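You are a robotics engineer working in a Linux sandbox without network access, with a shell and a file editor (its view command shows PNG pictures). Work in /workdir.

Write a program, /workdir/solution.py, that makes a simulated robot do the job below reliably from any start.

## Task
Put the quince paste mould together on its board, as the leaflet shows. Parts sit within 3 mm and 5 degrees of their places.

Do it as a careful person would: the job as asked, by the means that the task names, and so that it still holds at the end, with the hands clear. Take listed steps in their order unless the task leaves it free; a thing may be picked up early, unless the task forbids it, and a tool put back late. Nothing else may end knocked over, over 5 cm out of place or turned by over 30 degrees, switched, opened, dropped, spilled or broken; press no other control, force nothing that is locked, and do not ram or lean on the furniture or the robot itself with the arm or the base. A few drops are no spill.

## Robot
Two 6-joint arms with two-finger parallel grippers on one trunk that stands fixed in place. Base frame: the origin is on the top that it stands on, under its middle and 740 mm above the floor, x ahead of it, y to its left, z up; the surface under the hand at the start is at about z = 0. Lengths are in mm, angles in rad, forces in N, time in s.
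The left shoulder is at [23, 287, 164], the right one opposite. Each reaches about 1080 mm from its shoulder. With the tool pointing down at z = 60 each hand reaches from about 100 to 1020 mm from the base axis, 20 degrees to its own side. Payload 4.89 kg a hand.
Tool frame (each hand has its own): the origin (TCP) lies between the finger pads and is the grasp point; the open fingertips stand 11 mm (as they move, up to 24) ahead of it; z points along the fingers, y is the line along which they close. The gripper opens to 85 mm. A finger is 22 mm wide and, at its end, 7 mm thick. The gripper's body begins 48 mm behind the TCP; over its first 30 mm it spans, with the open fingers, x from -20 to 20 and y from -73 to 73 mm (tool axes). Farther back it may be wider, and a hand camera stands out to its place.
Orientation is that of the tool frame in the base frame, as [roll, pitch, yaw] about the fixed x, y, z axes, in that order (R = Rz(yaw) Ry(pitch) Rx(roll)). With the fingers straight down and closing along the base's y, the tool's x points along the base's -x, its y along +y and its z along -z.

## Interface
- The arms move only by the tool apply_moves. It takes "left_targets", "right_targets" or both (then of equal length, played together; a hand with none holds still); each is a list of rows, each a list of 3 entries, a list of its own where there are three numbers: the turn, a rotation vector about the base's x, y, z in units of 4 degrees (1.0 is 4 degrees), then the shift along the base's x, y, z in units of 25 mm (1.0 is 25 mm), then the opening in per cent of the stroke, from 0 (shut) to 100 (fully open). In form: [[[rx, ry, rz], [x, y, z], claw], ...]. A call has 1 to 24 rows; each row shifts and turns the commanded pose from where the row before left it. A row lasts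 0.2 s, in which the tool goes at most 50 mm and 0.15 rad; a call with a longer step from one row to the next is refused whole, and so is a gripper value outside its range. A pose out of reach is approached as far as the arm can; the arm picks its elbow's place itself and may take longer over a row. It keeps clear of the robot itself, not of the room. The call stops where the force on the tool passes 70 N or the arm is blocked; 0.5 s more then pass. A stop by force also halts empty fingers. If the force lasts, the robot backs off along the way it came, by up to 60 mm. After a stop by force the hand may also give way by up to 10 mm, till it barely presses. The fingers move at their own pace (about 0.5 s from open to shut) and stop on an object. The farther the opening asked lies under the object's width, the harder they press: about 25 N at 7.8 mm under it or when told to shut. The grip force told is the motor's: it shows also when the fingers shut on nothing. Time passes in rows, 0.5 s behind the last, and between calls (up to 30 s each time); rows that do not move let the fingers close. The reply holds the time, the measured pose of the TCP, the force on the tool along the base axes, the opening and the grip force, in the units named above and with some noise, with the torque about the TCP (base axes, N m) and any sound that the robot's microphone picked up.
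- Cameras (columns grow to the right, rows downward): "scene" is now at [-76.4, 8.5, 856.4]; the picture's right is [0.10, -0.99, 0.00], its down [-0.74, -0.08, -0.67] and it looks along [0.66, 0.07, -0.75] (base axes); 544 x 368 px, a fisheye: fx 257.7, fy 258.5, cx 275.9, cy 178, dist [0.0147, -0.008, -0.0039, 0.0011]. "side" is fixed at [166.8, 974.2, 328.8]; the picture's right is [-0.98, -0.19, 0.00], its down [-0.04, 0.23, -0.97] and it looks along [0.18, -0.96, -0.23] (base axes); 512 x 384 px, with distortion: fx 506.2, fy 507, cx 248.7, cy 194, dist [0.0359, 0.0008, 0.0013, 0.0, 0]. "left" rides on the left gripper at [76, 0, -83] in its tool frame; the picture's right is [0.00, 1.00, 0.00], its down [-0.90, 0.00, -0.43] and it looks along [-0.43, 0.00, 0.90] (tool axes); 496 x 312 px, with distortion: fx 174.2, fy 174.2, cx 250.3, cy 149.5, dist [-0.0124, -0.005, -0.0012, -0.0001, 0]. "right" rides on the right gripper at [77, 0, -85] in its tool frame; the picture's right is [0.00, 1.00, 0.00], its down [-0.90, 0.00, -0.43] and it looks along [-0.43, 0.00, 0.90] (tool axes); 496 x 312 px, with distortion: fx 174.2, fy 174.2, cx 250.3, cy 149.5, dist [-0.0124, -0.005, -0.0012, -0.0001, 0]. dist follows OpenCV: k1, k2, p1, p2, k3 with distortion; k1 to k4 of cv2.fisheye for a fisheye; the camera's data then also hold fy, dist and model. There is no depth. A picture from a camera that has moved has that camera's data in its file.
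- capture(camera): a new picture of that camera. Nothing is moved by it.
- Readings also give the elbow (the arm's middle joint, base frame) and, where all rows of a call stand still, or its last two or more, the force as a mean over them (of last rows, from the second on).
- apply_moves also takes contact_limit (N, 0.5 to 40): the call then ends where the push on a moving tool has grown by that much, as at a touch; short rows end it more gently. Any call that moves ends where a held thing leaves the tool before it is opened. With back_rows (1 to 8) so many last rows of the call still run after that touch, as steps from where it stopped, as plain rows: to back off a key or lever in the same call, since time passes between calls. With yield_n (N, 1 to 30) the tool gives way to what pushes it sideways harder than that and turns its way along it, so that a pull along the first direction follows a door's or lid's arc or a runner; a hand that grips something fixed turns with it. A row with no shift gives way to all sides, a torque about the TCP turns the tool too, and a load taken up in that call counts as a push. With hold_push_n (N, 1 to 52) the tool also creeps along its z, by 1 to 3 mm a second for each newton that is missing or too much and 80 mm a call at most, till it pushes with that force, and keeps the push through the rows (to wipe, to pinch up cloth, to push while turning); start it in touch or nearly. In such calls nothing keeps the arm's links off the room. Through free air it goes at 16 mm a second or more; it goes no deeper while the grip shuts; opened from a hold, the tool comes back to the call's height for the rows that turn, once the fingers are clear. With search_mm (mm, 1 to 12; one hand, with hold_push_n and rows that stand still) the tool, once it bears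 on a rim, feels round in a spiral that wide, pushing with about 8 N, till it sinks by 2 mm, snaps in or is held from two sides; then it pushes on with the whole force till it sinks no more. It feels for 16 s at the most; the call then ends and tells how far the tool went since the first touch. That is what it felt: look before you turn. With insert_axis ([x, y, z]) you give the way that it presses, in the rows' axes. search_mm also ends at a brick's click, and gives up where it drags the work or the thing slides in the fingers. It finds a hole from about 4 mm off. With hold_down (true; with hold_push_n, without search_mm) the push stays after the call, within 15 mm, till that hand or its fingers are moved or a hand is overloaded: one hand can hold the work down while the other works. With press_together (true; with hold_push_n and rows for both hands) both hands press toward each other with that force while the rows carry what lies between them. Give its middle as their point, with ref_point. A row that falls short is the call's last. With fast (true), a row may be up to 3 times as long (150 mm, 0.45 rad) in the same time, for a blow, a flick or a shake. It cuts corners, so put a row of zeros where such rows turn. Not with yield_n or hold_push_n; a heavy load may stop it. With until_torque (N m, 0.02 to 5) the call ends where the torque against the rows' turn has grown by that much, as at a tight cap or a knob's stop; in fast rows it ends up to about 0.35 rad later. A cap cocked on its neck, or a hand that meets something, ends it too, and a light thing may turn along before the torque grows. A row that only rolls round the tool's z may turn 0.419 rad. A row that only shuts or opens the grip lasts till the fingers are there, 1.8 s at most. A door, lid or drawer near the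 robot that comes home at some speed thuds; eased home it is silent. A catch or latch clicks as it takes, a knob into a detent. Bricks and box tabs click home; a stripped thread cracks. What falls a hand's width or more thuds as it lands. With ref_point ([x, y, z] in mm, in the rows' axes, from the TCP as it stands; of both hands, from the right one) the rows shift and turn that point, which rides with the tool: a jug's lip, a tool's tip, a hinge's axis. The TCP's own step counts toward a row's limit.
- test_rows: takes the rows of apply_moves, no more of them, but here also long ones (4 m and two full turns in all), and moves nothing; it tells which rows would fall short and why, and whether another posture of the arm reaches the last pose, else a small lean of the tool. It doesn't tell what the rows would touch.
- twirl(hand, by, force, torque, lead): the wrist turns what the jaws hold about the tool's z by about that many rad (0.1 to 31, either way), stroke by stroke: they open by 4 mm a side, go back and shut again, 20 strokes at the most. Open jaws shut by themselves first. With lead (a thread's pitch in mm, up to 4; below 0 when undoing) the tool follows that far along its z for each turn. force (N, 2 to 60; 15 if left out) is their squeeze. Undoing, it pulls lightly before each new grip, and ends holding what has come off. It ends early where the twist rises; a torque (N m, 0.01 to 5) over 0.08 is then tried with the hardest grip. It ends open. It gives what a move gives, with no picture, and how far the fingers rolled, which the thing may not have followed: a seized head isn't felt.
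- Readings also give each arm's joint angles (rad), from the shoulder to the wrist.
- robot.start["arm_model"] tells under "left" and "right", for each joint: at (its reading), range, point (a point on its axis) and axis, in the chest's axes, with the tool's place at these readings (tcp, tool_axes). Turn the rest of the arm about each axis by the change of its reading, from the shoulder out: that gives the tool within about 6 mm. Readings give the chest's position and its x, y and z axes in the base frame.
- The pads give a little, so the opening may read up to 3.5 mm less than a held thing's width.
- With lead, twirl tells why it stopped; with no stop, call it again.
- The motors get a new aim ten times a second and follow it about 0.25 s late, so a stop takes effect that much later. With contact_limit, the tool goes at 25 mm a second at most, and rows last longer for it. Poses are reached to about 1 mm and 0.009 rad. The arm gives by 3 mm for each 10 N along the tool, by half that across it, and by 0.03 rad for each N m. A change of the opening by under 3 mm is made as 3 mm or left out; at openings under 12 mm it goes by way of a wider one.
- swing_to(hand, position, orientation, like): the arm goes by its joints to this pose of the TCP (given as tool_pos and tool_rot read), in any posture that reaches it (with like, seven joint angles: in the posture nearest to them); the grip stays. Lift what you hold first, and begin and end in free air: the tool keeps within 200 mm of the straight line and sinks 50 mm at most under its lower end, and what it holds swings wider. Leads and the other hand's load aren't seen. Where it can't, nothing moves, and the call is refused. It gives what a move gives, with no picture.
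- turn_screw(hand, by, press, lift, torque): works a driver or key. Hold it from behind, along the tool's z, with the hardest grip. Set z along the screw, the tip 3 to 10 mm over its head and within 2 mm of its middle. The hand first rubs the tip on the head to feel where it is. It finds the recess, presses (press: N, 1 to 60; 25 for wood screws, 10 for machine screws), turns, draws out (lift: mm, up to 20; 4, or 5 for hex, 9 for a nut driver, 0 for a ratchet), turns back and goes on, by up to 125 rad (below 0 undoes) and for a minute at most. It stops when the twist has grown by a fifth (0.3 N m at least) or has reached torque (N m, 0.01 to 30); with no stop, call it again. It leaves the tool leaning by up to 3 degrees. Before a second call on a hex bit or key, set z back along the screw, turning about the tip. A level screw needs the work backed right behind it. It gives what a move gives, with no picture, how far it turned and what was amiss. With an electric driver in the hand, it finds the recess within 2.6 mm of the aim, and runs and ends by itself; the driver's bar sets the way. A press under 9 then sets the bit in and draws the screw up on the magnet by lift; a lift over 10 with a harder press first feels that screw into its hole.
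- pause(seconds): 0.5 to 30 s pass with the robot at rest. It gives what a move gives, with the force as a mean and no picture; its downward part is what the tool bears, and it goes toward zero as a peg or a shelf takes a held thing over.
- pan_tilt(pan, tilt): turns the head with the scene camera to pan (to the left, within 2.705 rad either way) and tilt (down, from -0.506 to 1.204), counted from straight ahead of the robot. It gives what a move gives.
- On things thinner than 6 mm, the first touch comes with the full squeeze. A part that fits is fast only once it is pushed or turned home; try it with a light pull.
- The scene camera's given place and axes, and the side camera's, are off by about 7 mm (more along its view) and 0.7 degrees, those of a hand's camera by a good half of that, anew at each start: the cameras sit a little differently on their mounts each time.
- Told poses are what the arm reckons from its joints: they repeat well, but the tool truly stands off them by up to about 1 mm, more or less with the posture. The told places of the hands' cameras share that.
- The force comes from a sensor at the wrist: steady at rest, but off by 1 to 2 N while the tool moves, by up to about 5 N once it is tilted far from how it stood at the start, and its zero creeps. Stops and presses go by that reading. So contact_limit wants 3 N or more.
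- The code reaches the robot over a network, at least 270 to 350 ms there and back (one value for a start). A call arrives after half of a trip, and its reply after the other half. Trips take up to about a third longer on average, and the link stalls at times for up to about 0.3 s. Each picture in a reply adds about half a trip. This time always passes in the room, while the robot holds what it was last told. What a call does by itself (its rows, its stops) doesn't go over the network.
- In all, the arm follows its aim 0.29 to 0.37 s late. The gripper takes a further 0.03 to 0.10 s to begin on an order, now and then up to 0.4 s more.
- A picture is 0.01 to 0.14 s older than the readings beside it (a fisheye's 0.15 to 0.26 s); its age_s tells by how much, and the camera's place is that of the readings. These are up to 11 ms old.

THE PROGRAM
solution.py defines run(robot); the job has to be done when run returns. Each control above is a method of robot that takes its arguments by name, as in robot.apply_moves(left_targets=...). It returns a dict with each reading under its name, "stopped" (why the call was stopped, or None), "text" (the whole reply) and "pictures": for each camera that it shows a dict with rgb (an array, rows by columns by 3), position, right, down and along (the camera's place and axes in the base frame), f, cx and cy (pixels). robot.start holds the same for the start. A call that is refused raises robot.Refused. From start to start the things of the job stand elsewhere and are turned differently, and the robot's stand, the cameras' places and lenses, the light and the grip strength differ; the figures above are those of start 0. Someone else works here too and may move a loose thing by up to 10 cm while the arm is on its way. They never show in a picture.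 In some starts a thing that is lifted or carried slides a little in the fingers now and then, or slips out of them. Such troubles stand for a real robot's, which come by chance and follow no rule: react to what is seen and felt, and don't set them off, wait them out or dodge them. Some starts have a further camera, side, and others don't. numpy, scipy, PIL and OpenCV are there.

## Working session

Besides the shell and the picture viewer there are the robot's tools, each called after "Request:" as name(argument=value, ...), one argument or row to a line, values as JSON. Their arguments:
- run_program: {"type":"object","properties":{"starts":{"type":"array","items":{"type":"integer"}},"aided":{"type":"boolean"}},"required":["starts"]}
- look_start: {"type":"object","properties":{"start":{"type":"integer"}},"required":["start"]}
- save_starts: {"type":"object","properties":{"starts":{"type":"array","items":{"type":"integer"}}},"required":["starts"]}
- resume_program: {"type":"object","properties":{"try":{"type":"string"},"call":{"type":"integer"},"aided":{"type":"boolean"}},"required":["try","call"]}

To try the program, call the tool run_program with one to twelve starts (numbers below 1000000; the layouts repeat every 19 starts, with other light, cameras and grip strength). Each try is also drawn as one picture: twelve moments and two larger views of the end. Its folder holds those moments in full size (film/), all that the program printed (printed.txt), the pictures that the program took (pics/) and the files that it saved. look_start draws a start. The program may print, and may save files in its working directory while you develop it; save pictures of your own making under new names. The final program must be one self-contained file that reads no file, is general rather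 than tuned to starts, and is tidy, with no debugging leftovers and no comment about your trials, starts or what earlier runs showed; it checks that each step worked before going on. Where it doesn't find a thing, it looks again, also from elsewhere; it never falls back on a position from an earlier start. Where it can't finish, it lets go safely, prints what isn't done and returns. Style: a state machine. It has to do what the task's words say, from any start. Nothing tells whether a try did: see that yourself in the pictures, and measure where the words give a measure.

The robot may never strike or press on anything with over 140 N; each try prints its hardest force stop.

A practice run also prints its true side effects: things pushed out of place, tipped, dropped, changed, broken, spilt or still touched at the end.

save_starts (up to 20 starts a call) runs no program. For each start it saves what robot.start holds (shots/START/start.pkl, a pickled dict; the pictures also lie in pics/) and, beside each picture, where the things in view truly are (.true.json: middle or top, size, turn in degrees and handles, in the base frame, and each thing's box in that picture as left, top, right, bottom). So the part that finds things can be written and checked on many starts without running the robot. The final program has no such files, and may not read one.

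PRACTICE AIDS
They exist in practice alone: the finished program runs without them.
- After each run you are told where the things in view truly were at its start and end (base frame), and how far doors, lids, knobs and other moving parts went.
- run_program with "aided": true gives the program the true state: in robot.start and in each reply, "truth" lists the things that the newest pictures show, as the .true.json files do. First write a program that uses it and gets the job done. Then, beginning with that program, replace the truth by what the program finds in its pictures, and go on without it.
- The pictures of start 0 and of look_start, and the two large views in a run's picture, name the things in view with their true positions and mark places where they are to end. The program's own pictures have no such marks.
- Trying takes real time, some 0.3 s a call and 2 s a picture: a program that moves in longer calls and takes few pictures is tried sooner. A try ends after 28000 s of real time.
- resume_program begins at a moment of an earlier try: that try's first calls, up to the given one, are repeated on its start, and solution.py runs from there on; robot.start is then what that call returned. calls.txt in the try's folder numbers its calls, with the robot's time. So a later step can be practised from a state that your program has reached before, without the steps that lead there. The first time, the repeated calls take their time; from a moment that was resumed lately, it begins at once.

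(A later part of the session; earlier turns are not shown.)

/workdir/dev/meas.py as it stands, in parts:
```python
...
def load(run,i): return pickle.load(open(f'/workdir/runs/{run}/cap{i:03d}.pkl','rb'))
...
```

Request:
run_program(
  starts=[20,21,22,23,24,25,26,27,29,30,31,32],
  aided=true,
)

```text
start 20: the program ran to its end; ended at 367 s after 262 calls; force stops 0; side effects: none; picture: runs/017_start20/film.png
truly, at the start (base frame, mm): mould side middle [298.0, 294.0, 47.0], turned -105.0 degrees; mould side middle [236.0, 310.0, 47.0], turned 75.0 degrees; cross wall middle [181.0, -303.0, 43.0], turned 21.0 degrees; cross wall middle [199.0, -349.0, 43.0], turned 21.0 degrees; cross wall middle [216.0, -396.0, 43.0], turned 21.0 degrees; dark tie bar middle [412.0, -67.0, 21.0], turned 97.0 degrees; dark tie bar middle [353.0, -433.0, 21.0], turned -32.0 degrees; mould lid middle [584.0, 285.0, 19.0], turned -82.0 degrees; leaflet middle [607.0, -152.0, 133.0], turned -91.0 degrees; mould board middle [310.0, -50.0, 17.0], turned -90.0 degrees; long rack middle [267.0, 302.0, 13.0], turned -105.0 degrees
truly, at the end (base frame, mm): mould side middle [351.0, -51.0, 55.0], turned -90.0 degrees; mould side middle [268.0, -51.0, 55.0], turned 90.0 degrees; cross wall middle [310.0, -50.0, 59.0], turned 0.0 degrees; cross wall middle [310.0, -131.0, 59.0], turned 0.0 degrees; cross wall middle [310.0, 29.0, 59.0], turned 180.0 degrees; dark tie bar middle [310.0, -163.0, 87.0], turned 0.0 degrees; dark tie bar middle [431.0, -312.0, 21.0], turned -21.0 degrees; mould lid middle [584.0, 285.0, 19.0], turned -82.0 degrees
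side left (0, 0, 0, 0, 0, 17, 23) w 11.9 seat [-0.3 -1.   0.7] [-0.9, 1.1, 6.5]
side right (0, 0, 0, 0, 0, 23, 23) w 11.9 seat [ 0.1 -0.3  0. ] [0.0, -1.0, 7.4]
wall left (0, 0, 0, 1, 0, 15, 24) w 8.1 seat [ 0.1 -1.3  0.7] [-1.4, 1.7, 8.6]
wall left (0, 0, 0, 1, 0, 15, 24) w 8.1 seat [-0.2 -1.1  0.1] [0.4, 0.2, 5.5]
wall left (0, 0, 0, 1, 1, 20, 24) w 8.1 seat [ 0.3 -1.  -0.2] [-3.3, 2.4, 10.0]
  SLID bar lifted [ 1.4 -0.2  0.7] 9 14.0
bar left (0, 9, 0, 0, 0, 5, 5) w 14.0 seat [-0.6 -1.4 -0.3] [-0.6, 1.1, 4.8]
SLIPPED bar [ 440. -268.  169.] 358.4 clock: 358.4
left_tool_pos: [23.3, 181.1, 700.3]
left_tool_rot: [3.14, 0.001, 2.012]
left_ft_force: [0.1, 0.6, -0.4]
left_moment: [-0.09, 0.02, -0.01]
left_width: 85.3
left_grasp_force: 0.0
left_joint angles: [1.138, -0.143, 0.0, 0.567, 0.426, 1.573, 0.009]
left_elbow: [28.0, 472.0, 584.9]
right_tool_pos: [440.2, -268.4, 169.0]
right_tool_rot: [3.141, 0.002, 2.824]
right_ft_force: [0.0, -0.7, -0.4
[{'name': 'dark tie bar', 'centre': [310.0, -163.0, 87.0], 'size': [128.0, 14.0, 42.0], 'yaw': 0.0, 'tilt': 0, 'foot_top_z': [66.0, 108.0]}, {'name': 'dark tie bar', 'centre': [431.0, -312.0, 21.0], 'size': [128.0, 14.0, 42.0], 'yaw': -21.0, 'tilt': 0, 'foot_top_z': [0.0, 42.0]}]

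start 21: the program ran to its end; ended at 385 s after 281 calls; force stops 0; side effects: none; picture: runs/017_start21/film.png
truly, at the start (base frame, mm): mould side middle [376.0, 326.0, 47.0], turned -88.0 degrees; mould side middle [312.0, 324.0, 47.0], turned 92.0 degrees; cross wall middle [192.0, -194.0, 43.0], turned 4.0 degrees; cross wall middle [196.0, -243.0, 43.0], turned 4.0 degrees; cross wall middle [199.0, -293.0, 43.0], turned 4.0 degrees; dark tie bar middle [417.0, -49.0, 21.0], turned 88.0 degrees; dark tie bar middle [295.0, -295.0, 21.0], turned -110.0 degrees; mould lid middle [596.0, 270.0, 19.0], turned 26.0 degrees; leaflet middle [601.0, -90.0, 133.0], turned -84.0 degrees; mould board middle [310.0, 0.0, 17.0], turned -90.0 degrees
truly, at the end (base frame, mm): mould side middle [269.0, 0.0, 55.0], turned 90.0 degrees; mould side middle [352.0, 0.0, 55.0], turned -90.0 degrees; cross wall middle [310.0, 0.0, 59.0], turned 0.0 degrees; cross wall middle [310.0, -80.0, 59.0], turned 0.0 degrees; cross wall middle [310.0, 80.0, 59.0], turned 0.0 degrees; dark tie bar middle [310.0, -112.0, 87.0], turned 0.0 degrees; dark tie bar middle [310.0, 112.0, 87.0], turned 0.0 degrees; mould lid middle [309.0, 0.0, 103.0], turned -90.0 degrees
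JAM side [0.  0.3 6.4]
clock: 86.3
left_tool_pos: [351.4, 0.8, 80.4]
left_tool_rot: [3.141, -0.002, 1.573]
left_ft_force: [0.3, -1.1, 0.8]
left_mean force: [-1.07, 0.7, 7.0]
left_moment: [-0.01, -0.07, -0.01]
left_width: 12.2
left_grasp_force: 26.0
left_joint angles: [0.698, 0.227, 0.0, 2.053, 2.279, 1.573, -0.873]
left_e
side left (0, 0, 0, 0, 0, 17, 23) w 12.2 seat [-0.1  0.8  0.4] [0.3, -1.1, 0.8]
side left (0, 0, 0, 1, 0, 100, 23) w 12.2 seat [ 0.6 -0.1  0.4] [-1.8, 0.8, 6.5]
wall left (0, 0, 0, 0, 0, 15, 24) w 8.0 seat [ 0.3 -0.1 -0.5] [-3.1, 2.2, 10.4]
wall left (0, 0, 0, 0, 0, 15, 24) w 8.0 seat [ 0.3 -0.7 -0.8] [-1.9, 1.0, 8.4]
  SLID wall hover [ 0.8 -0.8  1.9] 0 8.0
wall left (0, 0, 0, 0, 0, 13, 24) w 8.0 seat [-0.1 -0.4  0.6] [-3.4, 1.7, 14.0]
  SLID bar lifted [0.3 0.4 0.8] 9 14.1
bar left (0, 9, 0, 0, 0, 10, 5) w 14.1 seat [-0.1  0.3 -1.3] [-1.8, 1.1, 8.1]
bar left (0, 0, 0, 0, 0, 74, 5) w 14.1 seat [ 0.   0.6 -1.1] [-2.4, 0.4, 10.2]
lid left (0, 0, 0, 0, 0, 76, 14) w 16.0 seat [-0.2  0.2 -1.1] [-1.5, 1.7, 8.8]

start 22: the program ran to its end; ended at 125 s after 83 calls; force stops 0; side effects: none; picture: runs/017_start22/film.png
truly, at the start (base frame, mm): mould side middle [414.0, 360.0, 47.0], turned -75.0 degrees; mould side middle [352.0, 343.0, 47.0], turned 105.0 degrees; cross wall middle [213.0, -207.0, 43.0], turned -11.0 degrees; cross wall middle [204.0, -257.0, 43.0], turned -11.0 degrees; cross wall middle [195.0, -306.0, 43.0], turned -11.0 degrees; dark tie bar middle [457.0, -362.0, 21.0], turned 133.0 degrees; dark tie bar middle [454.0, 14.0, 21.0], turned -74.0 degrees; mould lid middle [587.0, 316.0, 19.0], turned 81.0 degrees; leaflet middle [610.0, -51.0, 133.0], turned -87.0 degrees; mould board middle [310.0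, 0.0, 17.0], turned -90.0 degrees; long rack middle [383.0, 352.0, 13.0], turned -75.0 degrees
truly, at the end (base frame, mm): mould side middle [211.0, 13.0, 35.0], turned 91.0 degrees; mould side middle [351.0, 0.0, 55.0], turned -90.0 degrees; cross wall middle [213.0, -207.0, 43.0], turned -11.0 degrees; cross wall middle [204.0, -257.0, 43.0], turned -11.0 degrees; cross wall middle [195.0, -306.0, 43.0], turned -11.0 degrees; dark tie bar middle [457.0, -362.0, 21.0], turned 133.0 degrees; dark tie bar middle [454.0, 14.0, 21.0], turned -74.0 degrees; mould lid middle [587.0, 316.0, 19.0], turned 81.0 degrees
  SLID side sight [ 1.  -0.3 -5.3] 0 12.0
  SLID side hover [ 0.3  0.  -5.2] 0 12.0
JAM side [ 0.5 -0.   5.4]
clock: 80.9
left_tool_pos: [351.3, 0.1, 85.1]
left_tool_rot: [3.14, -0.012, 1.571]
left_ft_force: [0.8, -1.4, 1.2]
left_mean force: [-0.07, 1.04, 5.67]
left_moment: [0.1, 0.1, -0.03]
left_width: 12.0
left_grasp_force: 26.6
left_joint angles: [0.703, 0.223, 0.0, 2.042, 2.26, 1.581, -0.867]
left_elbow
side left (0, 0, 0, 0, 0, 17, 23) w 12.0 seat [-0.2 -0.2 -0.1] [0.8, -1.4, 1.2]
SLIPPED side [209.  50. 179.] 113.9 clock: 113.9
left_tool_pos: [208.9, 49.9, 179.4]
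left_tool_rot: [-3.138, 0.005, 1.571]
left_ft_force: [0.2, -0.7, 0.6]
left_moment: [0.13, 0.04, 0.0]
left_width: 0.0
left_grasp_force: 21.5
left_joint angles: [0.841, -0.197, 0.0, 2.187, 1.991, 1.566, -0.728]
left_elbow: [-1.1, 478.1, 581.2]
right_tool_pos: [23.6, -182.7, 699.9]
right_tool_rot: [-3.141, 0.0, -2.009]
right_ft_force: [-0.1, -0.5, 0.5]
[{'name': 'mould side', 'centre': [211.0, 13.0, 35.0], 'size': [260.0, 12.0, 70.0], 'yaw': 91.0, 'tilt': 0, 'foot_top_z': [0.0, 70.0]}, {'name': 'mould side', 'centre': [351.0, 0.0, 55.0], 'size': [260.0, 12.0, 70.0], 'yaw': -90.0, 'tilt': 0, 'foot_top_z': [20.0, 90.0]}]

start 23: the program ran to its end; ended at 197 s after 148 calls; force stops 0; side effects: none; picture: runs/017_start23/film.png
truly, at the start (base frame, mm): mould side middle [277.0, 253.0, 47.0], turned -93.0 degrees; mould side middle [213.0, 256.0, 47.0], turned 87.0 degrees; cross wall middle [294.0, -273.0, 43.0], turned -9.0 degrees; cross wall middle [287.0, -323.0, 43.0], turned -9.0 degrees; cross wall middle [279.0, -372.0, 43.0], turned -9.0 degrees; dark tie bar middle [104.0, -261.0, 21.0], turned -55.0 degrees; dark tie bar middle [379.0, -308.0, 21.0], turned 109.0 degrees; mould lid middle [469.0, 312.0, 19.0], turned -100.0 degrees; leaflet middle [580.0, -46.0, 133.0], turned -100.0 degrees; mould board middle [310.0, -50.0, 17.0], turned -90.0 degrees; short rack middle [287.0, -323.0, 13.0], turned -9.0 degrees
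truly, at the end (base frame, mm): mould side middle [351.0, -50.0, 55.0], turned -90.0 degrees; mould side middle [268.0, -50.0, 55.0], turned 90.0 degrees; cross wall middle [309.0, -50.0, 59.0], turned 0.0 degrees; cross wall middle [310.0, -130.0, 59.0], turned 0.0 degrees; cross wall middle [279.0, -372.0, 43.0], turned -9.0 degrees; dark tie bar middle [104.0, -261.0, 21.0], turned -55.0 degrees; dark tie bar middle [379.0, -308.0, 21.0], turned 109.0 degrees; mould lid middle [469.0, 312.0, 19.0], turned -100.0 degrees
  SLID side sight [-0.2 -0.1 -3.8] 0 11.9
  SLID side sight [ 0.4 -0.3 -4.4] 0 11.9
  SLID side hover [-0.3 -0.3 -3.8] 0 11.9
side left (0, 0, 0, 0, 0, 17, 23) w 11.9 seat [-0.5 -0.4  0.4] [-1.5, 1.7, 7.1]
side left (0, 0, 0, 1, 0, 30, 23) w 11.9 seat [ 0.1 -0.1  0.1] [-0.8, 1.8, 4.8]
wall left (0, 0, 0, 0, 0, 15, 24) w 7.9 seat [-0.3  0.2  0.6] [-2.2, 1.4, 9.0]
  SLID wall lifted [-0.4 -0.6 -3.6] 0 7.9
  SLID wall sight [-0.6 -0.4 -3.3] 0 7.9
  SLID wall sight [-0.1 -0.3 -3.5] 0 7.9
  SLID wall hover [ 0.3 -0.1 -3.5] 0 7.9
SLIPPED wall [ 309. -130.  123.] 184.4 clock: 184.4
left_tool_pos: [309.2, -130.1, 122.8]
left_tool_rot: [3.14, -0.002, 3.14]
left_ft_force: [-0.3, 0.4, -0.1]
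left_moment: [-0.06, -0.02, 0.0]
left_width: 0.0
left_grasp_force: 20.1
left_joint angles: [0.922, 0.361, 0.0, 1.735, 2.094, 1.571, 0.918]
left_elbow: [145.0, 296.0, 562.0]
right_tool_pos: [22.8, -182.0, 699.5]
right_tool_rot: [3.142, -0.003, -2.013]
right_ft_force: [-0.1, 0.8, 0
[{'name': 'cross wall', 'centre': [309.0, -50.0, 59.0], 'size': [80.0, 8.0, 61.0], 'yaw': 0.0, 'tilt': 0, 'foot_top_z': [28.0, 89.0]}, {'name': 'cross wall', 'centre': [310.0, -130.0, 59.0], 'size': [80.0, 8.0, 61.0], 'yaw': 0.0, 'tilt': 0, 'foot_top_z': [28.0, 89.0]}, {'name': 'cross wall', 'centre': [279.0, -372.0, 43.0], 'size': [80.0, 8.0, 61.0], 'yaw': -9.0, 'tilt': 0, 'foot_top_z': [12.0, 73.0]}]

start 24: the program ran to its end; ended at 187 s after 159 calls; force stops 0; side effects: none; picture: runs/017_start24/film.png
truly, at the start (base frame, mm): mould side middle [299.0, 249.0, 47.0], turned -80.0 degrees; mould side middle [236.0, 239.0, 47.0], turned 100.0 degrees; cross wall middle [359.0, -320.0, 43.0], turned -10.0 degrees; cross wall middle [350.0, -369.0, 43.0], turned -10.0 degrees; cross wall middle [342.0, -418.0, 43.0], turned -10.0 degrees; dark tie bar middle [362.0, -562.0, 21.0], turned -31.0 degrees; dark tie bar middle [469.0, -270.0, 21.0], turned 91.0 degrees; mould lid middle [578.0, 295.0, 19.0], turned -75.0 degrees; short rack middle [350.0, -369.0, 13.0], turned -10.0 degrees; mould board middle [360.0, -100.0, 17.0], turned -90.0 degrees; leaflet middle [641.0, -232.0, 133.0], turned -89.0 degrees; long rack middle [267.0, 244.0, 13.0], turned -80.0 degrees
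truly, at the end (base frame, mm): mould side middle [401.0, -101.0, 55.0], turned -90.0 degrees; mould side middle [318.0, -100.0, 55.0], turned 90.0 degrees; cross wall middle [360.0, -101.0, 59.0], turned 0.0 degrees; cross wall middle [360.0, -180.0, 59.0], turned 0.0 degrees; cross wall middle [342.0, -418.0, 43.0], turned -10.0 degrees; dark tie bar middle [362.0, -562.0, 21.0], turned -31.0 degrees; dark tie bar middle [469.0, -270.0, 21.0], turned 91.0 degrees; mould lid middle [578.0, 295.0, 19.0], turned -75.0 degrees; mould board middle [360.0, -100.0, 17.0], turned -90.0 degrees; short rack middle [350.0, -369.0, 13.0], turned -10.0 degrees; leaflet middle [641.0, -232.0, 133.0], turned -89.0 degrees
side left (0, 0, 0, 0, 0, 17, 23) w 12.2 seat [ 0.4 -0.7  0.4] [-1.1, 1.6, 5.5]
JAM side [0.6 0.5 5.4]
clock: 112.2
left_tool_pos: [318.8, -99.4, 79.7]
left_tool_rot: [-3.139, -0.01, 1.574]
left_ft_force: [0.2, -1.0, 2.2]
left_mean force: [-0.39, 1.35, 5.93]
left_moment: [0.24, 0.02, 0.04]
left_width: 12.2
left_grasp_force: 32.8
left_joint angles: [0.878, 0.374, 0.0, 1.847, 2.211, 1.576, -0.689]
left
side left (0, 0, 0, 1, 0, 23, 23) w 12.2 seat [ 0.3  0.6 -0.3] [0.2, -1.0, 2.2]
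wall left (0, 0, 0, 0, 0, 15, 24) w 8.0 seat [ 0.  -0.3 -0.3] [-2.5, 1.7, 9.0]
wall left (0, 0, 0, 0, 0, 15, 24) w 8.0 seat [ 0.3 -0.9 -1. ] [-0.9, 0.9, 6.5]
Traceback (most recent call last):
  File "solution.py", line 400, in run
    s.travel(arm,at_height(pick,HOVER))
    ~~~~~~~~^^^^^^^^^^^^^^^^^^^^^^^^^^^
  File "solution.py", line 319, in travel
    arm.go(s.room(part).route(arm,goal,pts,s.board.pose[:2,3]))
           ~~~~~~~~~~~~~~~~~~^^^^^^^^^^^^^^^^^^^^^^^^^^^^^^^^^
  File "solution.py", line 292, in route
    raise Hitch(f'the {arm.name} hand has no clear way')
<run_path>.Hitch: the left hand has no clear way
HITCH the left hand has no clear way left hand would fall short: row 14, 15, 16, 17, 18, 19, 20, 21, 22, 23 (row 14: joint 3 at its end (1 is at the shoulder); short by 5.0 mm and 0.0 rad; another posture of the arm reaches the last pose)

start 25: the program ran to its end; ended at 267 s after 198 calls; force stops 0; side effects: none; picture: runs/017_start25/film.png
truly, at the start (base frame, mm): mould side middle [292.0, 346.0, 47.0], turned -82.0 degrees; mould side middle [229.0, 337.0, 47.0], turned 98.0 degrees; cross wall middle [195.0, -264.0, 43.0], turned 5.0 degrees; cross wall middle [199.0, -314.0, 43.0], turned 5.0 degrees; cross wall middle [204.0, -364.0, 43.0], turned 5.0 degrees; dark tie bar middle [-34.0, -182.0, 21.0], turned 124.0 degrees; dark tie bar middle [404.0, -315.0, 21.0], turned -115.0 degrees; mould lid middle [464.0, 362.0, 19.0], turned 165.0 degrees; leaflet middle [511.0, 40.0, 133.0], turned -87.0 degrees; mould board middle [210.0, 0.0, 17.0], turned -90.0 degrees
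truly, at the end (base frame, mm): mould side middle [169.0, 0.0, 55.0], turned 90.0 degrees; mould side middle [252.0, 0.0, 55.0], turned -90.0 degrees; cross wall middle [210.0, 0.0, 59.0], turned 0.0 degrees; cross wall middle [210.0, -80.0, 59.0], turned 0.0 degrees; cross wall middle [209.0, 80.0, 59.0], turned 0.0 degrees; dark tie bar middle [-34.0, -182.0, 21.0], turned 124.0 degrees; dark tie bar middle [404.0, -315.0, 21.0], turned -115.0 degrees; mould lid middle [464.0, 362.0, 19.0], turned 165.0 degrees; mould board middle [210.0, 0.0, 17.0], turned -90.0 degrees; leaflet middle [511.0, 40.0, 133.0], turned -87.0 degrees; long rack middle [261.0, 342.0, 13.0], turned -82.0 degrees; short rack middle [199.0, -314.0, 13.0], turned 5.0 degrees
side right (0, 0, 0, 1, 0, 17, 23) w 12.2 seat [-0.3 -0.  -0.8] [-1.0, -2.2, 5.9]
side right (0, 0, 0, 0, 0, 49, 23) w 12.2 seat [-0.1  0.1 -0.9] [-0.7, -1.1, 6.7]
wall left (0, 0, 0, 0, 0, 15, 24) w 8.0 seat [-0.6 -0.2  0.7] [-2.7, 2.5, 10.1]
wall left (0, 0, 0, 1, 0, 15, 24) w 8.0 seat [-0.8 -0.2  0.1] [-0.1, 1.4, 8.4]
wall left (0, 0, 0, 1, 0, 14, 24) w 8.0 seat [-1.1  0.3 -0.2] [-1.6, 1.1, 7.7]
Traceback (most recent call last):
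  File "solution.py", line 400, in run
    s.travel(arm,at_height(pick,HOVER))
    ~~~~~~~~^^^^^^^^^^^^^^^^^^^^^^^^^^^
  File "solution.py", line 319, in travel
    arm.go(s.room(part).route(arm,goal,pts,s.board.pose[:2,3]))
           ~~~~~~~~~~~~~~~~~~^^^^^^^^^^^^^^^^^^^^^^^^^^^^^^^^^
  File "solution.py", line 292, in route
    raise Hitch(f'the {arm.name} hand has no clear way')
<run_path>.Hitch: the left hand has no clear way
HITCH the left hand has no clear way every row is in reach

start 26: the program ran to its end; ended at 360 s after 275 calls; force stops 1, the hardest at 70 N; side effects: mould lid is still touched; picture: runs/017_start26/film.png
truly, at the start (base frame, mm): mould side middle [297.0, 312.0, 47.0], turned -84.0 degrees; mould side middle [234.0, 305.0, 47.0], turned 96.0 degrees; cross wall middle [164.0, -258.0, 43.0], turned 36.0 degrees; cross wall middle [194.0, -298.0, 43.0], turned 36.0 degrees; cross wall middle [223.0, -339.0, 43.0], turned 36.0 degrees; dark tie bar middle [148.0, 23.0, 21.0], turned 134.0 degrees; dark tie bar middle [438.0, -280.0, 21.0], turned -107.0 degrees; mould lid middle [619.0, 221.0, 19.0], turned -149.0 degrees; leaflet middle [616.0, -102.0, 133.0], turned -85.0 degrees; mould board middle [310.0, 0.0, 17.0], turned -90.0 degrees; short rack middle [194.0, -298.0, 13.0], turned 36.0 degrees; long rack middle [265.0, 309.0, 13.0], turned -84.0 degrees
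truly, at the end (base frame, mm): mould side middle [352.0, -1.0, 55.0], turned -90.0 degrees; mould side middle [269.0, 0.0, 55.0], turned 90.0 degrees; cross wall middle [311.0, -1.0, 59.0], turned 0.0 degrees; cross wall middle [311.0, -81.0, 59.0], turned 180.0 degrees; cross wall middle [310.0, 79.0, 59.0], turned 180.0 degrees; dark tie bar middle [310.0, -113.0, 87.0], turned 180.0 degrees; dark tie bar middle [310.0, 111.0, 87.0], turned 0.0 degrees; mould lid middle [620.0, 219.0, 19.0], turned -149.0 degrees; leaflet middle [616.0, -102.0, 133.0], turned -85.0 degrees; long rack middle [265.0, 309.0, 13.0], turned -84.0 degrees; mould board middle [310.0, 0.0, 17.0], turned -90.0 degrees
  SLID side sight [-0.2 -0.  -6.8] 0 12.2
  SLID side sight [ 0.6 -0.3 -7. ] 0 12.2
  SLID side hover [ 0.1 -0.6 -6.9] 0 12.2
side left (0, 0, 0, 0, 0, 16, 23) w 12.2 seat [0.1 0.  0.3] [-2.4, 1.8, 7.8]
side right (0, 0, 0, 0, 0, 23, 23) w 12.2 seat [ 0.3 -0.2 -0.1] [-1.1, -1.1, 8.4]
wall left (0, 0, 0, 0, 0, 7, 24) w 8.0 seat [ 0.6 -0.3  0. ] [-2.5, 1.4, 11.0]
  SLID wall sight [-0.1  0.8 -4.5] 0 8.0
  SLID wall sight [ 1.1  0.8 -4.4] 0 8.0
  SLID wall hover [ 0.6  0.6 -4.7] 0 8.0
wall left (0, 0, 0, 1, 1, 15, 24) w 8.0 seat [ 0.8 -0.4 -0.1] [-0.5, 0.9, 8.6]
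wall left (0, 0, 0, 1, 1, 17, 24) w 8.0 seat [ 1.2 -0.7 -0.3] [-2.3, 2.2, 11.6]
bar left (0, 0, 0, 1, 1, 22, 5) w 14.1 seat [ 1.3 -0.6 -1. ] [-0.3, 1.6, 7.1]
bar left (0, 0, 0, 0, 0, 71, 5) w 14.1 seat [ 1.2 -0.3 -1. ] [-0.6, 0.9, 8.2]
Traceback (most recent call last):
  File "solution.py", line 454, in run
    try: j.run()
         ~~~~~^^
  File "solution.py", line 418, in run
    arm.go([raised(pick,20)],step=10)
    ~~~~~~^^^^^^^^^^^^^^^^^^^^^^^^^^^
  File "solution.py", line 205, in go
    raise Hitch(stopped or f'the {self.name} hand fell short')
<run_path>.Hitch: stopped in row 2 (left hand): the force on the tool passed its limit at 70 N (the readings are from after the stop); the commanded pose is now the measured one
HITCH stopped in row 2 (left hand): the force on the tool passed its limit at 70 N (the readings are from after the stop); the commanded pose is now the measured one clock: 359.8
left_tool_pos: [619.8, 220.9, 60.4]
left_tool_rot: [-3.14, 0.002, -2.604]
left_ft_force: [0.6, -0.3, 0.2]
left_moment: [0.03, 0.08, -0.01]
left_width: 17.5
left_grasp_force: 0.1
left_joint angles: [0.113, 0.426, 0.0, 1.834, 2.262, 1.571, 0.651]
left_elbow: [233.1, 392.9, 551.1]
right_to

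start 27: the program ran to its end; ended at 379 s after 281 calls; force stops 0; side effects: none; picture: runs/017_start27/film.png
truly, at the start (base frame, mm): mould side middle [405.0, 283.0, 47.0], turned -85.0 degrees; mould side middle [341.0, 278.0, 47.0], turned 95.0 degrees; cross wall middle [203.0, -201.0, 43.0], turned 2.0 degrees; cross wall middle [205.0, -251.0, 43.0], turned 2.0 degrees; cross wall middle [208.0, -301.0, 43.0], turned 2.0 degrees; dark tie bar middle [304.0, -333.0, 21.0], turned -89.0 degrees; dark tie bar middle [395.0, -327.0, 21.0], turned -43.0 degrees; mould lid middle [571.0, 376.0, 19.0], turned 21.0 degrees; leaflet middle [592.0, -32.0, 133.0], turned -89.0 degrees; mould board middle [360.0, -50.0, 17.0], turned -90.0 degrees; long rack middle [373.0, 280.0, 13.0], turned -85.0 degrees
truly, at the end (base frame, mm): mould side middle [319.0, -49.0, 55.0], turned 90.0 degrees; mould side middle [402.0, -49.0, 55.0], turned -90.0 degrees; cross wall middle [361.0, -49.0, 59.0], turned 0.0 degrees; cross wall middle [360.0, -129.0, 59.0], turned 0.0 degrees; cross wall middle [361.0, 31.0, 59.0], turned 0.0 degrees; dark tie bar middle [361.0, 63.0, 87.0], turned -1.0 degrees; dark tie bar middle [360.0, -161.0, 87.0], turned 0.0 degrees; mould lid middle [360.0, -49.0, 103.0], turned -90.0 degrees
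JAM side [-0.1 -0.5 10.3]
clock: 83.3
left_tool_pos: [401.8, -50.6, 80.4]
left_tool_rot: [-3.138, -0.035, 1.564]
left_ft_force: [0.5, -0.7, 1.6]
left_mean force: [-0.99, 0.46, 4.83]
left_moment: [0.22, 0.11, 0.09]
left_width: 12.0
left_grasp_force: 42.5
left_joint angles: [0.721, 0.382, 0.0, 1.826, 2.183, 1.595, -0.857]
left
side left (0, 0, 0, 0, 0, 17, 23) w 12.0 seat [ 0.3 -0.6  0.4] [0.5, -0.7, 1.6]
side left (0, 0, 0, 1, 0, 23, 23) w 12.0 seat [ 0.1 -0.1  0.2] [-1.3, 1.7, 8.4]
wall left (0, 0, 0, 0, 0, 15, 24) w 8.1 seat [ 0.  -0.8  0.1] [-3.2, 1.6, 9.2]
wall left (0, 0, 0, 0, 0, 15, 24) w 8.1 seat [-0.3 -0.5 -0.9] [0.7, -0.1, 6.5]
wall left (0, 0, 0, 0, 0, 13, 24) w 8.1 seat [ 0.4 -0.3 -0.9] [1.1, -0.1, 7.2]
JAM bar [-0.2  0.   9.7]
clock: 279.4
left_tool_pos: [363.5, -160.8, 109.9]
left_tool_rot: [3.141, 0.005, 3.128]
left_ft_force: [-4.4, -2.5, 9.0]
left_mean force: [-0.4, -2.14, 7.28]
left_moment: [0.06, -0.27, 0.26]
left_width: 14.0
left_grasp_force: 42.6
left_joint angles: [0.885, 0.483, 0.0, 1.59, 2.077, 1.574, 0.871]
lef
bar left (0, 0, 0, 0, 0, 46, 5) w 14.0 seat [ 3.5  1.2 -0.1] [-4.4, -2.5, 9.0]
JAM bar [ 1.  -0.8 11.8]
clock: 322.5
left_tool_pos: [360.6, 62.7, 109.8]
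left_tool_rot: [3.14, 0.005, 3.129]
left_ft_force: [-0.2, -0.9, 1.4]
left_mean force: [0.04, -0.42, 7.47]
left_moment: [0.11, 0.0, 0.01]
left_width: 14.0
left_grasp_force: 42.8
left_joint angles: [0.583, 0.08, 0.0, 2.138, 2.222, 1.576, 0.571]
left_elb
bar left (0, 0, 0, 0, 0, 61, 5) w 14.0 seat [ 0.6  0.7 -0.2] [-0.2, -0.9, 1.4]
lid left (0, 0, 0, 0, 0, 108, 14) w 16.1 seat [-0.2  0.1 -0.4] [-0.9, 1.9, 8.8]

start 29: the program ran to its end; ended at 390 s after 282 calls; force stops 0; side effects: none; picture: runs/017_start29/film.png
truly, at the start (base frame, mm): mould side middle [340.0, 391.0, 47.0], turned -103.0 degrees; mould side middle [277.0, 405.0, 47.0], turned 77.0 degrees; cross wall middle [208.0, -233.0, 43.0], turned -14.0 degrees; cross wall middle [196.0, -281.0, 43.0], turned -14.0 degrees; cross wall middle [184.0, -330.0, 43.0], turned -14.0 degrees; dark tie bar middle [371.0, 22.0, 21.0], turned 92.0 degrees; dark tie bar middle [402.0, -253.0, 21.0], turned -88.0 degrees; mould lid middle [455.0, 466.0, 19.0], turned 92.0 degrees; leaflet middle [507.0, 55.0, 133.0], turned -87.0 degrees; mould board middle [260.0, 50.0, 17.0], turned -90.0 degrees; short rack middle [196.0, -281.0, 13.0], turned -14.0 degrees
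truly, at the end (base frame, mm): mould side middle [302.0, 49.0, 55.0], turned -90.0 degrees; mould side middle [219.0, 49.0, 55.0], turned 90.0 degrees; cross wall middle [261.0, 49.0, 59.0], turned 0.0 degrees; cross wall middle [261.0, -30.0, 59.0], turned 0.0 degrees; cross wall middle [261.0, 130.0, 59.0], turned 0.0 degrees; dark tie bar middle [260.0, -63.0, 87.0], turned 0.0 degrees; dark tie bar middle [261.0, 162.0, 87.0], turned 0.0 degrees; mould lid middle [260.0, 50.0, 103.0], turned 90.0 degrees
  SLID side sight [ 1.5  1.3 -0.8] 0 12.0
JAM side [-0.2  0.7 10.7]
clock: 86.3
left_tool_pos: [300.8, 51.1, 80.5]
left_tool_rot: [-3.142, 0.003, 1.571]
left_ft_force: [1.1, -1.0, -0.3]
left_mean force: [-1.01, -0.02, 5.3]
left_moment: [-0.02, 0.12, 0.02]
left_width: 12.0
left_grasp_force: 26.7
left_joint angles: [0.682, 0.073, 0.0, 2.243, 2.316, 1.567, -0.888]
left
side left (0, 0, 0, 0, 0, 17, 23) w 12.0 seat [-0.7  1.1  0.5] [1.1, -1.0, -0.3]
JAM side [0.3 0.7 5.7]
clock: 130.8
left_tool_pos: [219.1, 50.4, 80.2]
left_tool_rot: [-3.133, 0.012, 1.571]
left_ft_force: [0.6, -1.4, -0.1]
left_mean force: [-0.7, 1.48, 5.37]
left_moment: [0.02, 0.11, -0.02]
left_width: 12.0
left_grasp_force: 26.6
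left_joint angles: [0.817, -0.023, 0.0, 2.342, 2.323, 1.557, -0.756]
lef
side left (0, 0, 0, 1, 0, 31, 23) w 12.0 seat [0.6 0.4 0.2] [0.6, -1.4, -0.1]
wall left (0, 0, 0, 0, 0, 15, 24) w 8.0 seat [ 0.3 -0.4 -0.2] [0.3, 0.0, 8.6]
wall left (0, 0, 0, 0, 0, 15, 24) w 8.0 seat [ 0.3 -0.6 -0.6] [-0.2, 0.4, 7.6]
wall left (0, 0, 0, 1, 0, 11, 24) w 8.0 seat [ 0.3  0.1 -1. ] [-1.3, 0.9, 9.3]
  SLID bar sight [ 1.4 -0.8  1.6] 0 14.1
  SLID bar sight [ 1.9 -0.9  2.5] 0 14.1
  SLID bar hover [1.8 0.2 1.5] 0 14.1
bar left (0, 0, 0, 0, 0, 5, 5) w 14.1 seat [ 0.2  0.  -0.3] [-0.3, 1.5, 9.4]
bar left (0, 0, 0, 0, 0, 55, 5) w 14.1 seat [ 0.4  0.  -1.6] [-0.7, 0.4, 7.7]
  SLID lid sight [-0.8 -0.9  1.9] 0 16.0
  SLID lid sight [-1.  -0.6  1.8] 0 16.0
  SLID lid hover [-0.7 -0.7  1.8] 0 16.0
lid left (0, 0, 0, 1, 1, 144, 14) w 16.0 seat [0.2 0.1 0.2] [-0.9, 1.5, 13.7]

start 30: the program ran to its end; ended at 267 s after 200 calls; force stops 0; side effects: none; picture: runs/017_start30/film.png
truly, at the start (base frame, mm): mould side middle [300.0, 367.0, 47.0], turned -101.0 degrees; mould side middle [238.0, 379.0, 47.0], turned 79.0 degrees; cross wall middle [236.0, -220.0, 43.0], turned 26.0 degrees; cross wall middle [258.0, -265.0, 43.0], turned 26.0 degrees; cross wall middle [280.0, -310.0, 43.0], turned 26.0 degrees; dark tie bar middle [84.0, -117.0, 21.0], turned -58.0 degrees; dark tie bar middle [412.0, -317.0, 21.0], turned -82.0 degrees; mould lid middle [469.0, 331.0, 19.0], turned 139.0 degrees; leaflet middle [542.0, -3.0, 133.0], turned -95.0 degrees; mould board middle [260.0, 50.0, 17.0], turned -90.0 degrees; short rack middle [258.0, -265.0, 13.0], turned 26.0 degrees
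truly, at the end (base frame, mm): mould side middle [302.0, 50.0, 55.0], turned -90.0 degrees; mould side middle [219.0, 50.0, 55.0], turned 90.0 degrees; cross wall middle [260.0, 51.0, 59.0], turned 0.0 degrees; cross wall middle [261.0, -30.0, 59.0], turned 0.0 degrees; cross wall middle [261.0, 130.0, 59.0], turned 0.0 degrees; dark tie bar middle [84.0, -117.0, 21.0], turned -58.0 degrees; dark tie bar middle [412.0, -317.0, 21.0], turned -82.0 degrees; mould lid middle [469.0, 331.0, 19.0], turned 139.0 degrees; mould board middle [260.0, 50.0, 17.0], turned -90.0 degrees; long rack middle [268.0, 373.0, 13.0], turned -101.0 degrees; leaflet middle [542.0, -3.0, 133.0], turned -95.0 degrees; short rack middle [258.0, -265.0, 13.0], turned 26.0 degrees
JAM side [-0.2  1.3  5.5]
clock: 82.2
left_tool_pos: [301.2, 50.3, 80.1]
left_tool_rot: [-3.142, -0.031, 1.574]
left_ft_force: [0.0, -0.3, 1.1]
left_mean force: [-0.65, 0.66, 5.64]
left_moment: [-0.05, -0.05, 0.02]
left_width: 12.0
left_grasp_force: 33.8
left_joint angles: [0.698, 0.087, 0.0, 2.22, 2.286, 1.595, -0.867]
left
side left (0, 0, 0, 0, 0, 16, 23) w 12.0 seat [-0.3  0.3  0.1] [0.0, -0.3, 1.1]
  SLID side lifted [0.9 1.9 0.3] 0 12.0
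side right (0, 0, 0, 0, 0, 38, 23) w 12.0 seat [ 0.6 -1.   4.9] [-3.5, -8.9, 22.7]
wall right (0, 0, 0, 0, 0, 15, 24) w 8.1 seat [ 0.2  0.1 -0.6] [-2.8, -2.4, 8.7]
  SLID wall hover [-0.9  0.5  2.1] 0 8.1
wall right (0, 0, 0, 0, 0, 15, 24) w 8.1 seat [0.6 0.  1.1] [-3.5, -3.2, 15.8]
  SLID wall sight [-1.4  0.8  2.1] 0 8.1
  SLID wall sight [-1.   1.4  1.2] 0 8.1
  SLID wall hover [-1.9  1.   1.1] 0 8.1
wall right (0, 0, 0, 0, 0, 17, 24) w 8.1 seat [ 0.4  0.5 -0.4] [-2.2, -2.3, 11.5]
Traceback (most recent call last):
  File "solution.py", line 400, in run
    s.travel(arm,at_height(pick,HOVER))
    ~~~~~~~~^^^^^^^^^^^^^^^^^^^^^^^^^^^
  File "solution.py", line 319, in travel
    arm.go(s.room(part).route(arm,goal,pts,s.board.pose[:2,3]))
           ~~~~~~~~~~~~~~~~~~^^^^^^^^^^^^^^^^^^^^^^^^^^^^^^^^^
  File "solution.py", line 292, in route
    raise Hitch(f'the {arm.name} hand has no clear way')
<run_path>.Hitch: the right hand has no clear way
HITCH the right hand has no clear way every row is in reach

start 31: the program ran to its end; ended at 275 s after 198 calls; force stops 0; side effects: none; picture: runs/017_start31/film.png
truly, at the start (base frame, mm): mould side middle [339.0, 265.0, 47.0], turned -86.0 degrees; mould side middle [276.0, 261.0, 47.0], turned 94.0 degrees; cross wall middle [231.0, -259.0, 43.0], turned 31.0 degrees; cross wall middle [258.0, -302.0, 43.0], turned 31.0 degrees; cross wall middle [284.0, -345.0, 43.0], turned 31.0 degrees; dark tie bar middle [221.0, -130.0, 21.0], turned 118.0 degrees; dark tie bar middle [418.0, -407.0, 21.0], turned -38.0 degrees; mould lid middle [636.0, 284.0, 19.0], turned 130.0 degrees; leaflet middle [559.0, -98.0, 133.0], turned -93.0 degrees; mould board middle [360.0, -50.0, 17.0], turned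 -90.0 degrees; short rack middle [258.0, -302.0, 13.0], turned 31.0 degrees; long rack middle [307.0, 263.0, 13.0], turned -86.0 degrees
truly, at the end (base frame, mm): mould side middle [402.0, -51.0, 55.0], turned -90.0 degrees; mould side middle [318.0, -51.0, 55.0], turned 90.0 degrees; cross wall middle [360.0, -51.0, 59.0], turned 0.0 degrees; cross wall middle [360.0, -131.0, 59.0], turned 0.0 degrees; cross wall middle [361.0, 29.0, 59.0], turned 0.0 degrees; dark tie bar middle [241.0, -107.0, 7.0], turned 120.0 degrees; dark tie bar middle [418.0, -407.0, 21.0], turned -38.0 degrees; mould lid middle [636.0, 284.0, 19.0], turned 130.0 degrees
side left (0, 0, 0, 0, 0, 16, 23) w 12.0 seat [ 0.1 -0.5  0.5] [-1.8, 2.0, 7.5]
  SLID side sight [ 0.2 -0.6 -7.3] 0 12.0
  SLID side sight [ 0.7 -0.1 -7.5] 0 12.0
  SLID side hover [ 0.3  0.4 -7.8] 0 12.0
side left (0, 0, 0, 1, 0, 23, 23) w 12.0 seat [0.4 0.1 5.1] [-3.4, 6.8, 18.8]
  SLID wall sight [-0.  -0.8 -2.6] 0 8.0
  SLID wall sight [ 0.6 -0.5 -2.6] 0 8.0
  SLID wall hover [-0.3 -0.2 -2.5] 0 8.0
wall left (0, 0, 0, 0, 0, 15, 24) w 8.0 seat [ 0.3 -1.   0.7] [-2.7, 2.1, 10.1]
wall left (0, 0, 0, 0, 0, 15, 24) w 8.0 seat [ 0.9 -0.8 -0.5] [-1.8, 2.2, 9.1]
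  SLID wall sight [-0.7 -0.2 -2.8] 0 8.0
  SLID wall sight [-1.  -0.1 -2.7] 0 8.0
  SLID wall hover [-0.6  0.2 -2.8] 0 8.0
wall left (0, 0, 0, 0, 0, 17, 24) w 8.0 seat [ 1.3 -0.6  0. ] [-2.7, 2.7, 13.2]
SLIPPED bar [ 222. -131.  163.] 263.0 clock: 263.0
left_tool_pos: [221.8, -131.2, 162.9]
left_tool_rot: [3.14, -0.002, 2.054]
left_ft_force: [0.0, 0.3, -0.3]
left_moment: [-0.07, 0.0, -0.02]
left_width: 0.0
left_grasp_force: 17.3
left_joint angles: [1.051, 0.251, 0.0, 1.768, 2.019, 1.573, -0.038]
left_elbow: [107.0, 325.0, 576.0]
right_tool_pos: [23.2, -182.5, 699.4]
right_tool_rot: [3.14, -0.002, -2.007]
right_ft_force: [0.5, 1.3, 0.
[{'name': 'dark tie bar', 'centre': [241.0, -107.0, 7.0], 'size': [128.0, 14.0, 42.0], 'yaw': 120.0, 'tilt': 90, 'foot_top_z': [0.0, 14.0]}, {'name': 'dark tie bar', 'centre': [418.0, -407.0, 21.0], 'size': [128.0, 14.0, 42.0], 'yaw': -38.0, 'tilt': 0, 'foot_top_z': [0.0, 42.0]}]

start 32: the program crashed; ended at 30 s after 18 calls; force stops 0; side effects: none; picture: runs/017_start32/film.png
truly, at the start (base frame, mm): mould side middle [280.0, 213.0, 47.0], turned -94.0 degrees; mould side middle [217.0, 218.0, 47.0], turned 86.0 degrees; cross wall middle [285.0, -296.0, 43.0], turned -4.0 degrees; cross wall middle [282.0, -346.0, 43.0], turned -4.0 degrees; cross wall middle [278.0, -396.0, 43.0], turned -4.0 degrees; dark tie bar middle [169.0, -299.0, 21.0], turned 133.0 degrees; dark tie bar middle [308.0, -507.0, 21.0], turned 53.0 degrees; mould lid middle [421.0, 215.0, 19.0], turned -167.0 degrees; long rack middle [249.0, 216.0, 13.0], turned -94.0 degrees
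truly, at the end (base frame, mm): mould side middle [280.0, 213.0, 47.0], turned -94.0 degrees; mould side middle [217.0, 218.0, 47.0], turned 86.0 degrees; cross wall middle [285.0, -296.0, 43.0], turned -4.0 degrees; cross wall middle [282.0, -346.0, 43.0], turned -4.0 degrees; cross wall middle [278.0, -396.0, 43.0], turned -4.0 degrees; dark tie bar middle [169.0, -299.0, 21.0], turned 133.0 degrees; dark tie bar middle [308.0, -507.0, 21.0], turned 53.0 degrees; mould lid middle [421.0, 215.0, 19.0], turned -167.0 degrees
Traceback (most recent call last):
  File "solution.py", line 454, in run
    try: j.run()
         ~~~~~^^
  File "solution.py", line 381, in run
    s.board=next(t for t in s.things if t.kind=='board')
            ~~~~^^^^^^^^^^^^^^^^^^^^^^^^^^^^^^^^^^^^^^^^
StopIteration
```

View /workdir/runs/017_start26/film.png

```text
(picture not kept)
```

```bash
cd /workdir; cat > dev/caps.py <<'E'
import sys,pickle,glob,cv2,numpy as np
def caps(run): 
    for f in sorted(glob.glob(f'/workdir/runs/{run}/cap*.pkl')):
        c=pickle.load(open(f,'rb')); c['id']=run+':'+f[-7:-4]; yield c
def cap(i):
    run,n=i.split(':'); c=pickle.load(open(f'/workdir/runs/{run}/cap{int(n):03d}.pkl','rb')); c['id']=i; return c
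def sheet(ims,cols,out='/workdir/v/a.png'):
    h=max(i.shape[0] for i in ims);w=max(i.shape[1] for i in ims); rows=(len(ims)+cols-1)//cols
    W=np.zeros((rows*h,cols*w,3),np.uint8)
    for k,i in enumerate(ims): W[k//cols*h:k//cols*h+i.shape[0],k%cols*w:k%cols*w+i.shape[1]]=i
    cv2.imwrite(out,W)
def label(im,t): cv2.putText(im,t,(5,15),0,0.5,(0,255,255),1); return im
def show(c,sc=1):
    im=c['rgb'][:,:,::-1]
    if c['cam']!='scene': im=im[::-1,::-1]
    return label(cv2.resize(np.ascontiguousarray(im),None,fx=sc,fy=sc,interpolation=cv2.INTER_CUBIC),c['id']+' '+c['tag'])
if __name__=='__main__':
    if len(sys.argv)==2:
        print(' | '.join(c['id'][-3:]+' '+c['tag'] for c in caps(sys.argv[1])))
    else: sheet([show(cap(i),float(sys.argv[1])) for i in sys.argv[3:]],int(sys.argv[2]))
E
python3 dev/caps.py 017_start26 | tail -c 300; tail -8 runs/017_start26/calls.txt
```

```text
near bar | 057 grip bar | 058 lifted bar | 059 sight bar | 060 sight bar | 061 hover bar | 062 in bar | 063 done bar | 064 look bar | 065 near bar | 066 grip bar | 067 lifted bar | 068 sight bar | 069 sight bar | 070 hover bar | 071 in bar | 072 done bar | 073 look lid | 074 near lid | 075 grip lid
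268 351.4 s apply_moves
269 351.7 s capture
270 353.4 s apply_moves
271 353.7 s capture
272 356.2 s apply_moves
273 357.6 s apply_moves
274 357.9 s capture
275 359.8 s apply_moves
```

```bash
cd /workdir; python3 dev/caps.py 1.5 2 017_start26:73 017_start26:74 017_start26:75 017_start29:76; python3 - <<'E'
import sys; sys.path.insert(0,'dev')
from caps import *
for i in (73,74,75):
    c=cap(f'017_start26:{i}'); print(c['left_tool_pos'],c['left_width'],[t for t in c['truth'] if 'lid' in t['name']])
E
```

```text
[620.3, 221.3, 174.1] 30.0 [{'name': 'mould lid', 'centre': [619.0, 221.0, 19.0], 'size': [176.0, 95.0, 38.0], 'yaw': -149.0, 'tilt': 0, 'foot_top_z': [0.0, 38.0]}]
[619.5, 221.1, 72.5] 30.0 [{'name': 'mould lid', 'centre': [619.0, 221.0, 19.0], 'size': [176.0, 95.0, 38.0], 'yaw': -149.0, 'tilt': 0, 'foot_top_z': [0.0, 38.0]}]
[619.7, 221.0, 40.8] 16.0 [{'name': 'mould lid', 'centre': [620.0, 221.0, 19.0], 'size': [176.0, 95.0, 38.0], 'yaw': -149.0, 'tilt': 0, 'foot_top_z': [0.0, 38.0]}]
```

View /workdir/v/a.png

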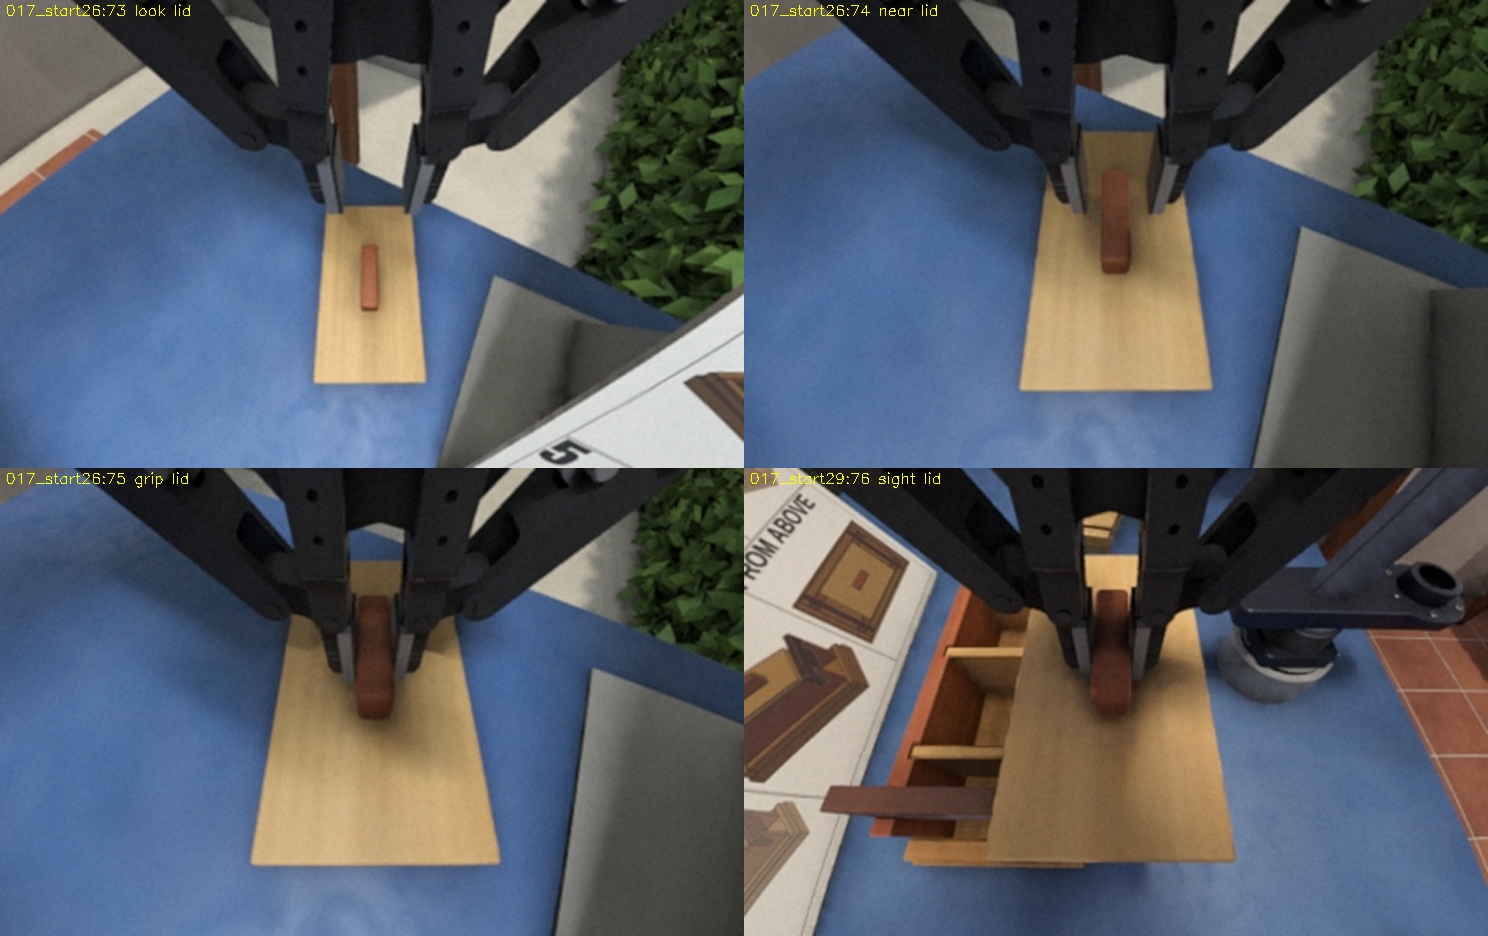

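```bash
cd /workdir; python3 dev/caps.py 1.9 2 004_start3:6 004_start3:7 004_start3:8 004_start3:9 004_start3:10 004_start3:11;  python3 - <<'E'
import sys; sys.path.insert(0,'dev')
from caps import *
for i in range(12):
    c=cap(f'004_start3:{i}'); print(i,c['cam'],np.round(c['position']),np.round(c['along'],2))
E
```

```text
0 right [ 309. -231.   99.] [-0.    0.83 -0.56]
1 right [ 270. -192.  119.] [-0.    0.71 -0.71]
2 right [ 198. -120.  112.] [ 0.76  0.   -0.65]
3 right [ 186. -192.  150.] [ 0.67  0.55 -0.49]
4 right [233.  -0. 144.] [ 0.43 -0.01 -0.9 ]
5 right [233.  -0. 215.] [ 0.43  0.   -0.9 ]
6 right [310. -76. 146.] [-0.01  0.43 -0.9 ]
7 right [310. -78. 215.] [ 0.    0.43 -0.9 ]
8 right [369.  48. 164.] [-0.33 -0.27 -0.9 ]
9 right [368.  49. 164.] [-0.33 -0.27 -0.9 ]
10 right [256. -56. 145.] [ 0.3   0.31 -0.9 ]
11 right [256. -55. 214.] [ 0.3   0.31 -0.9 ]
```

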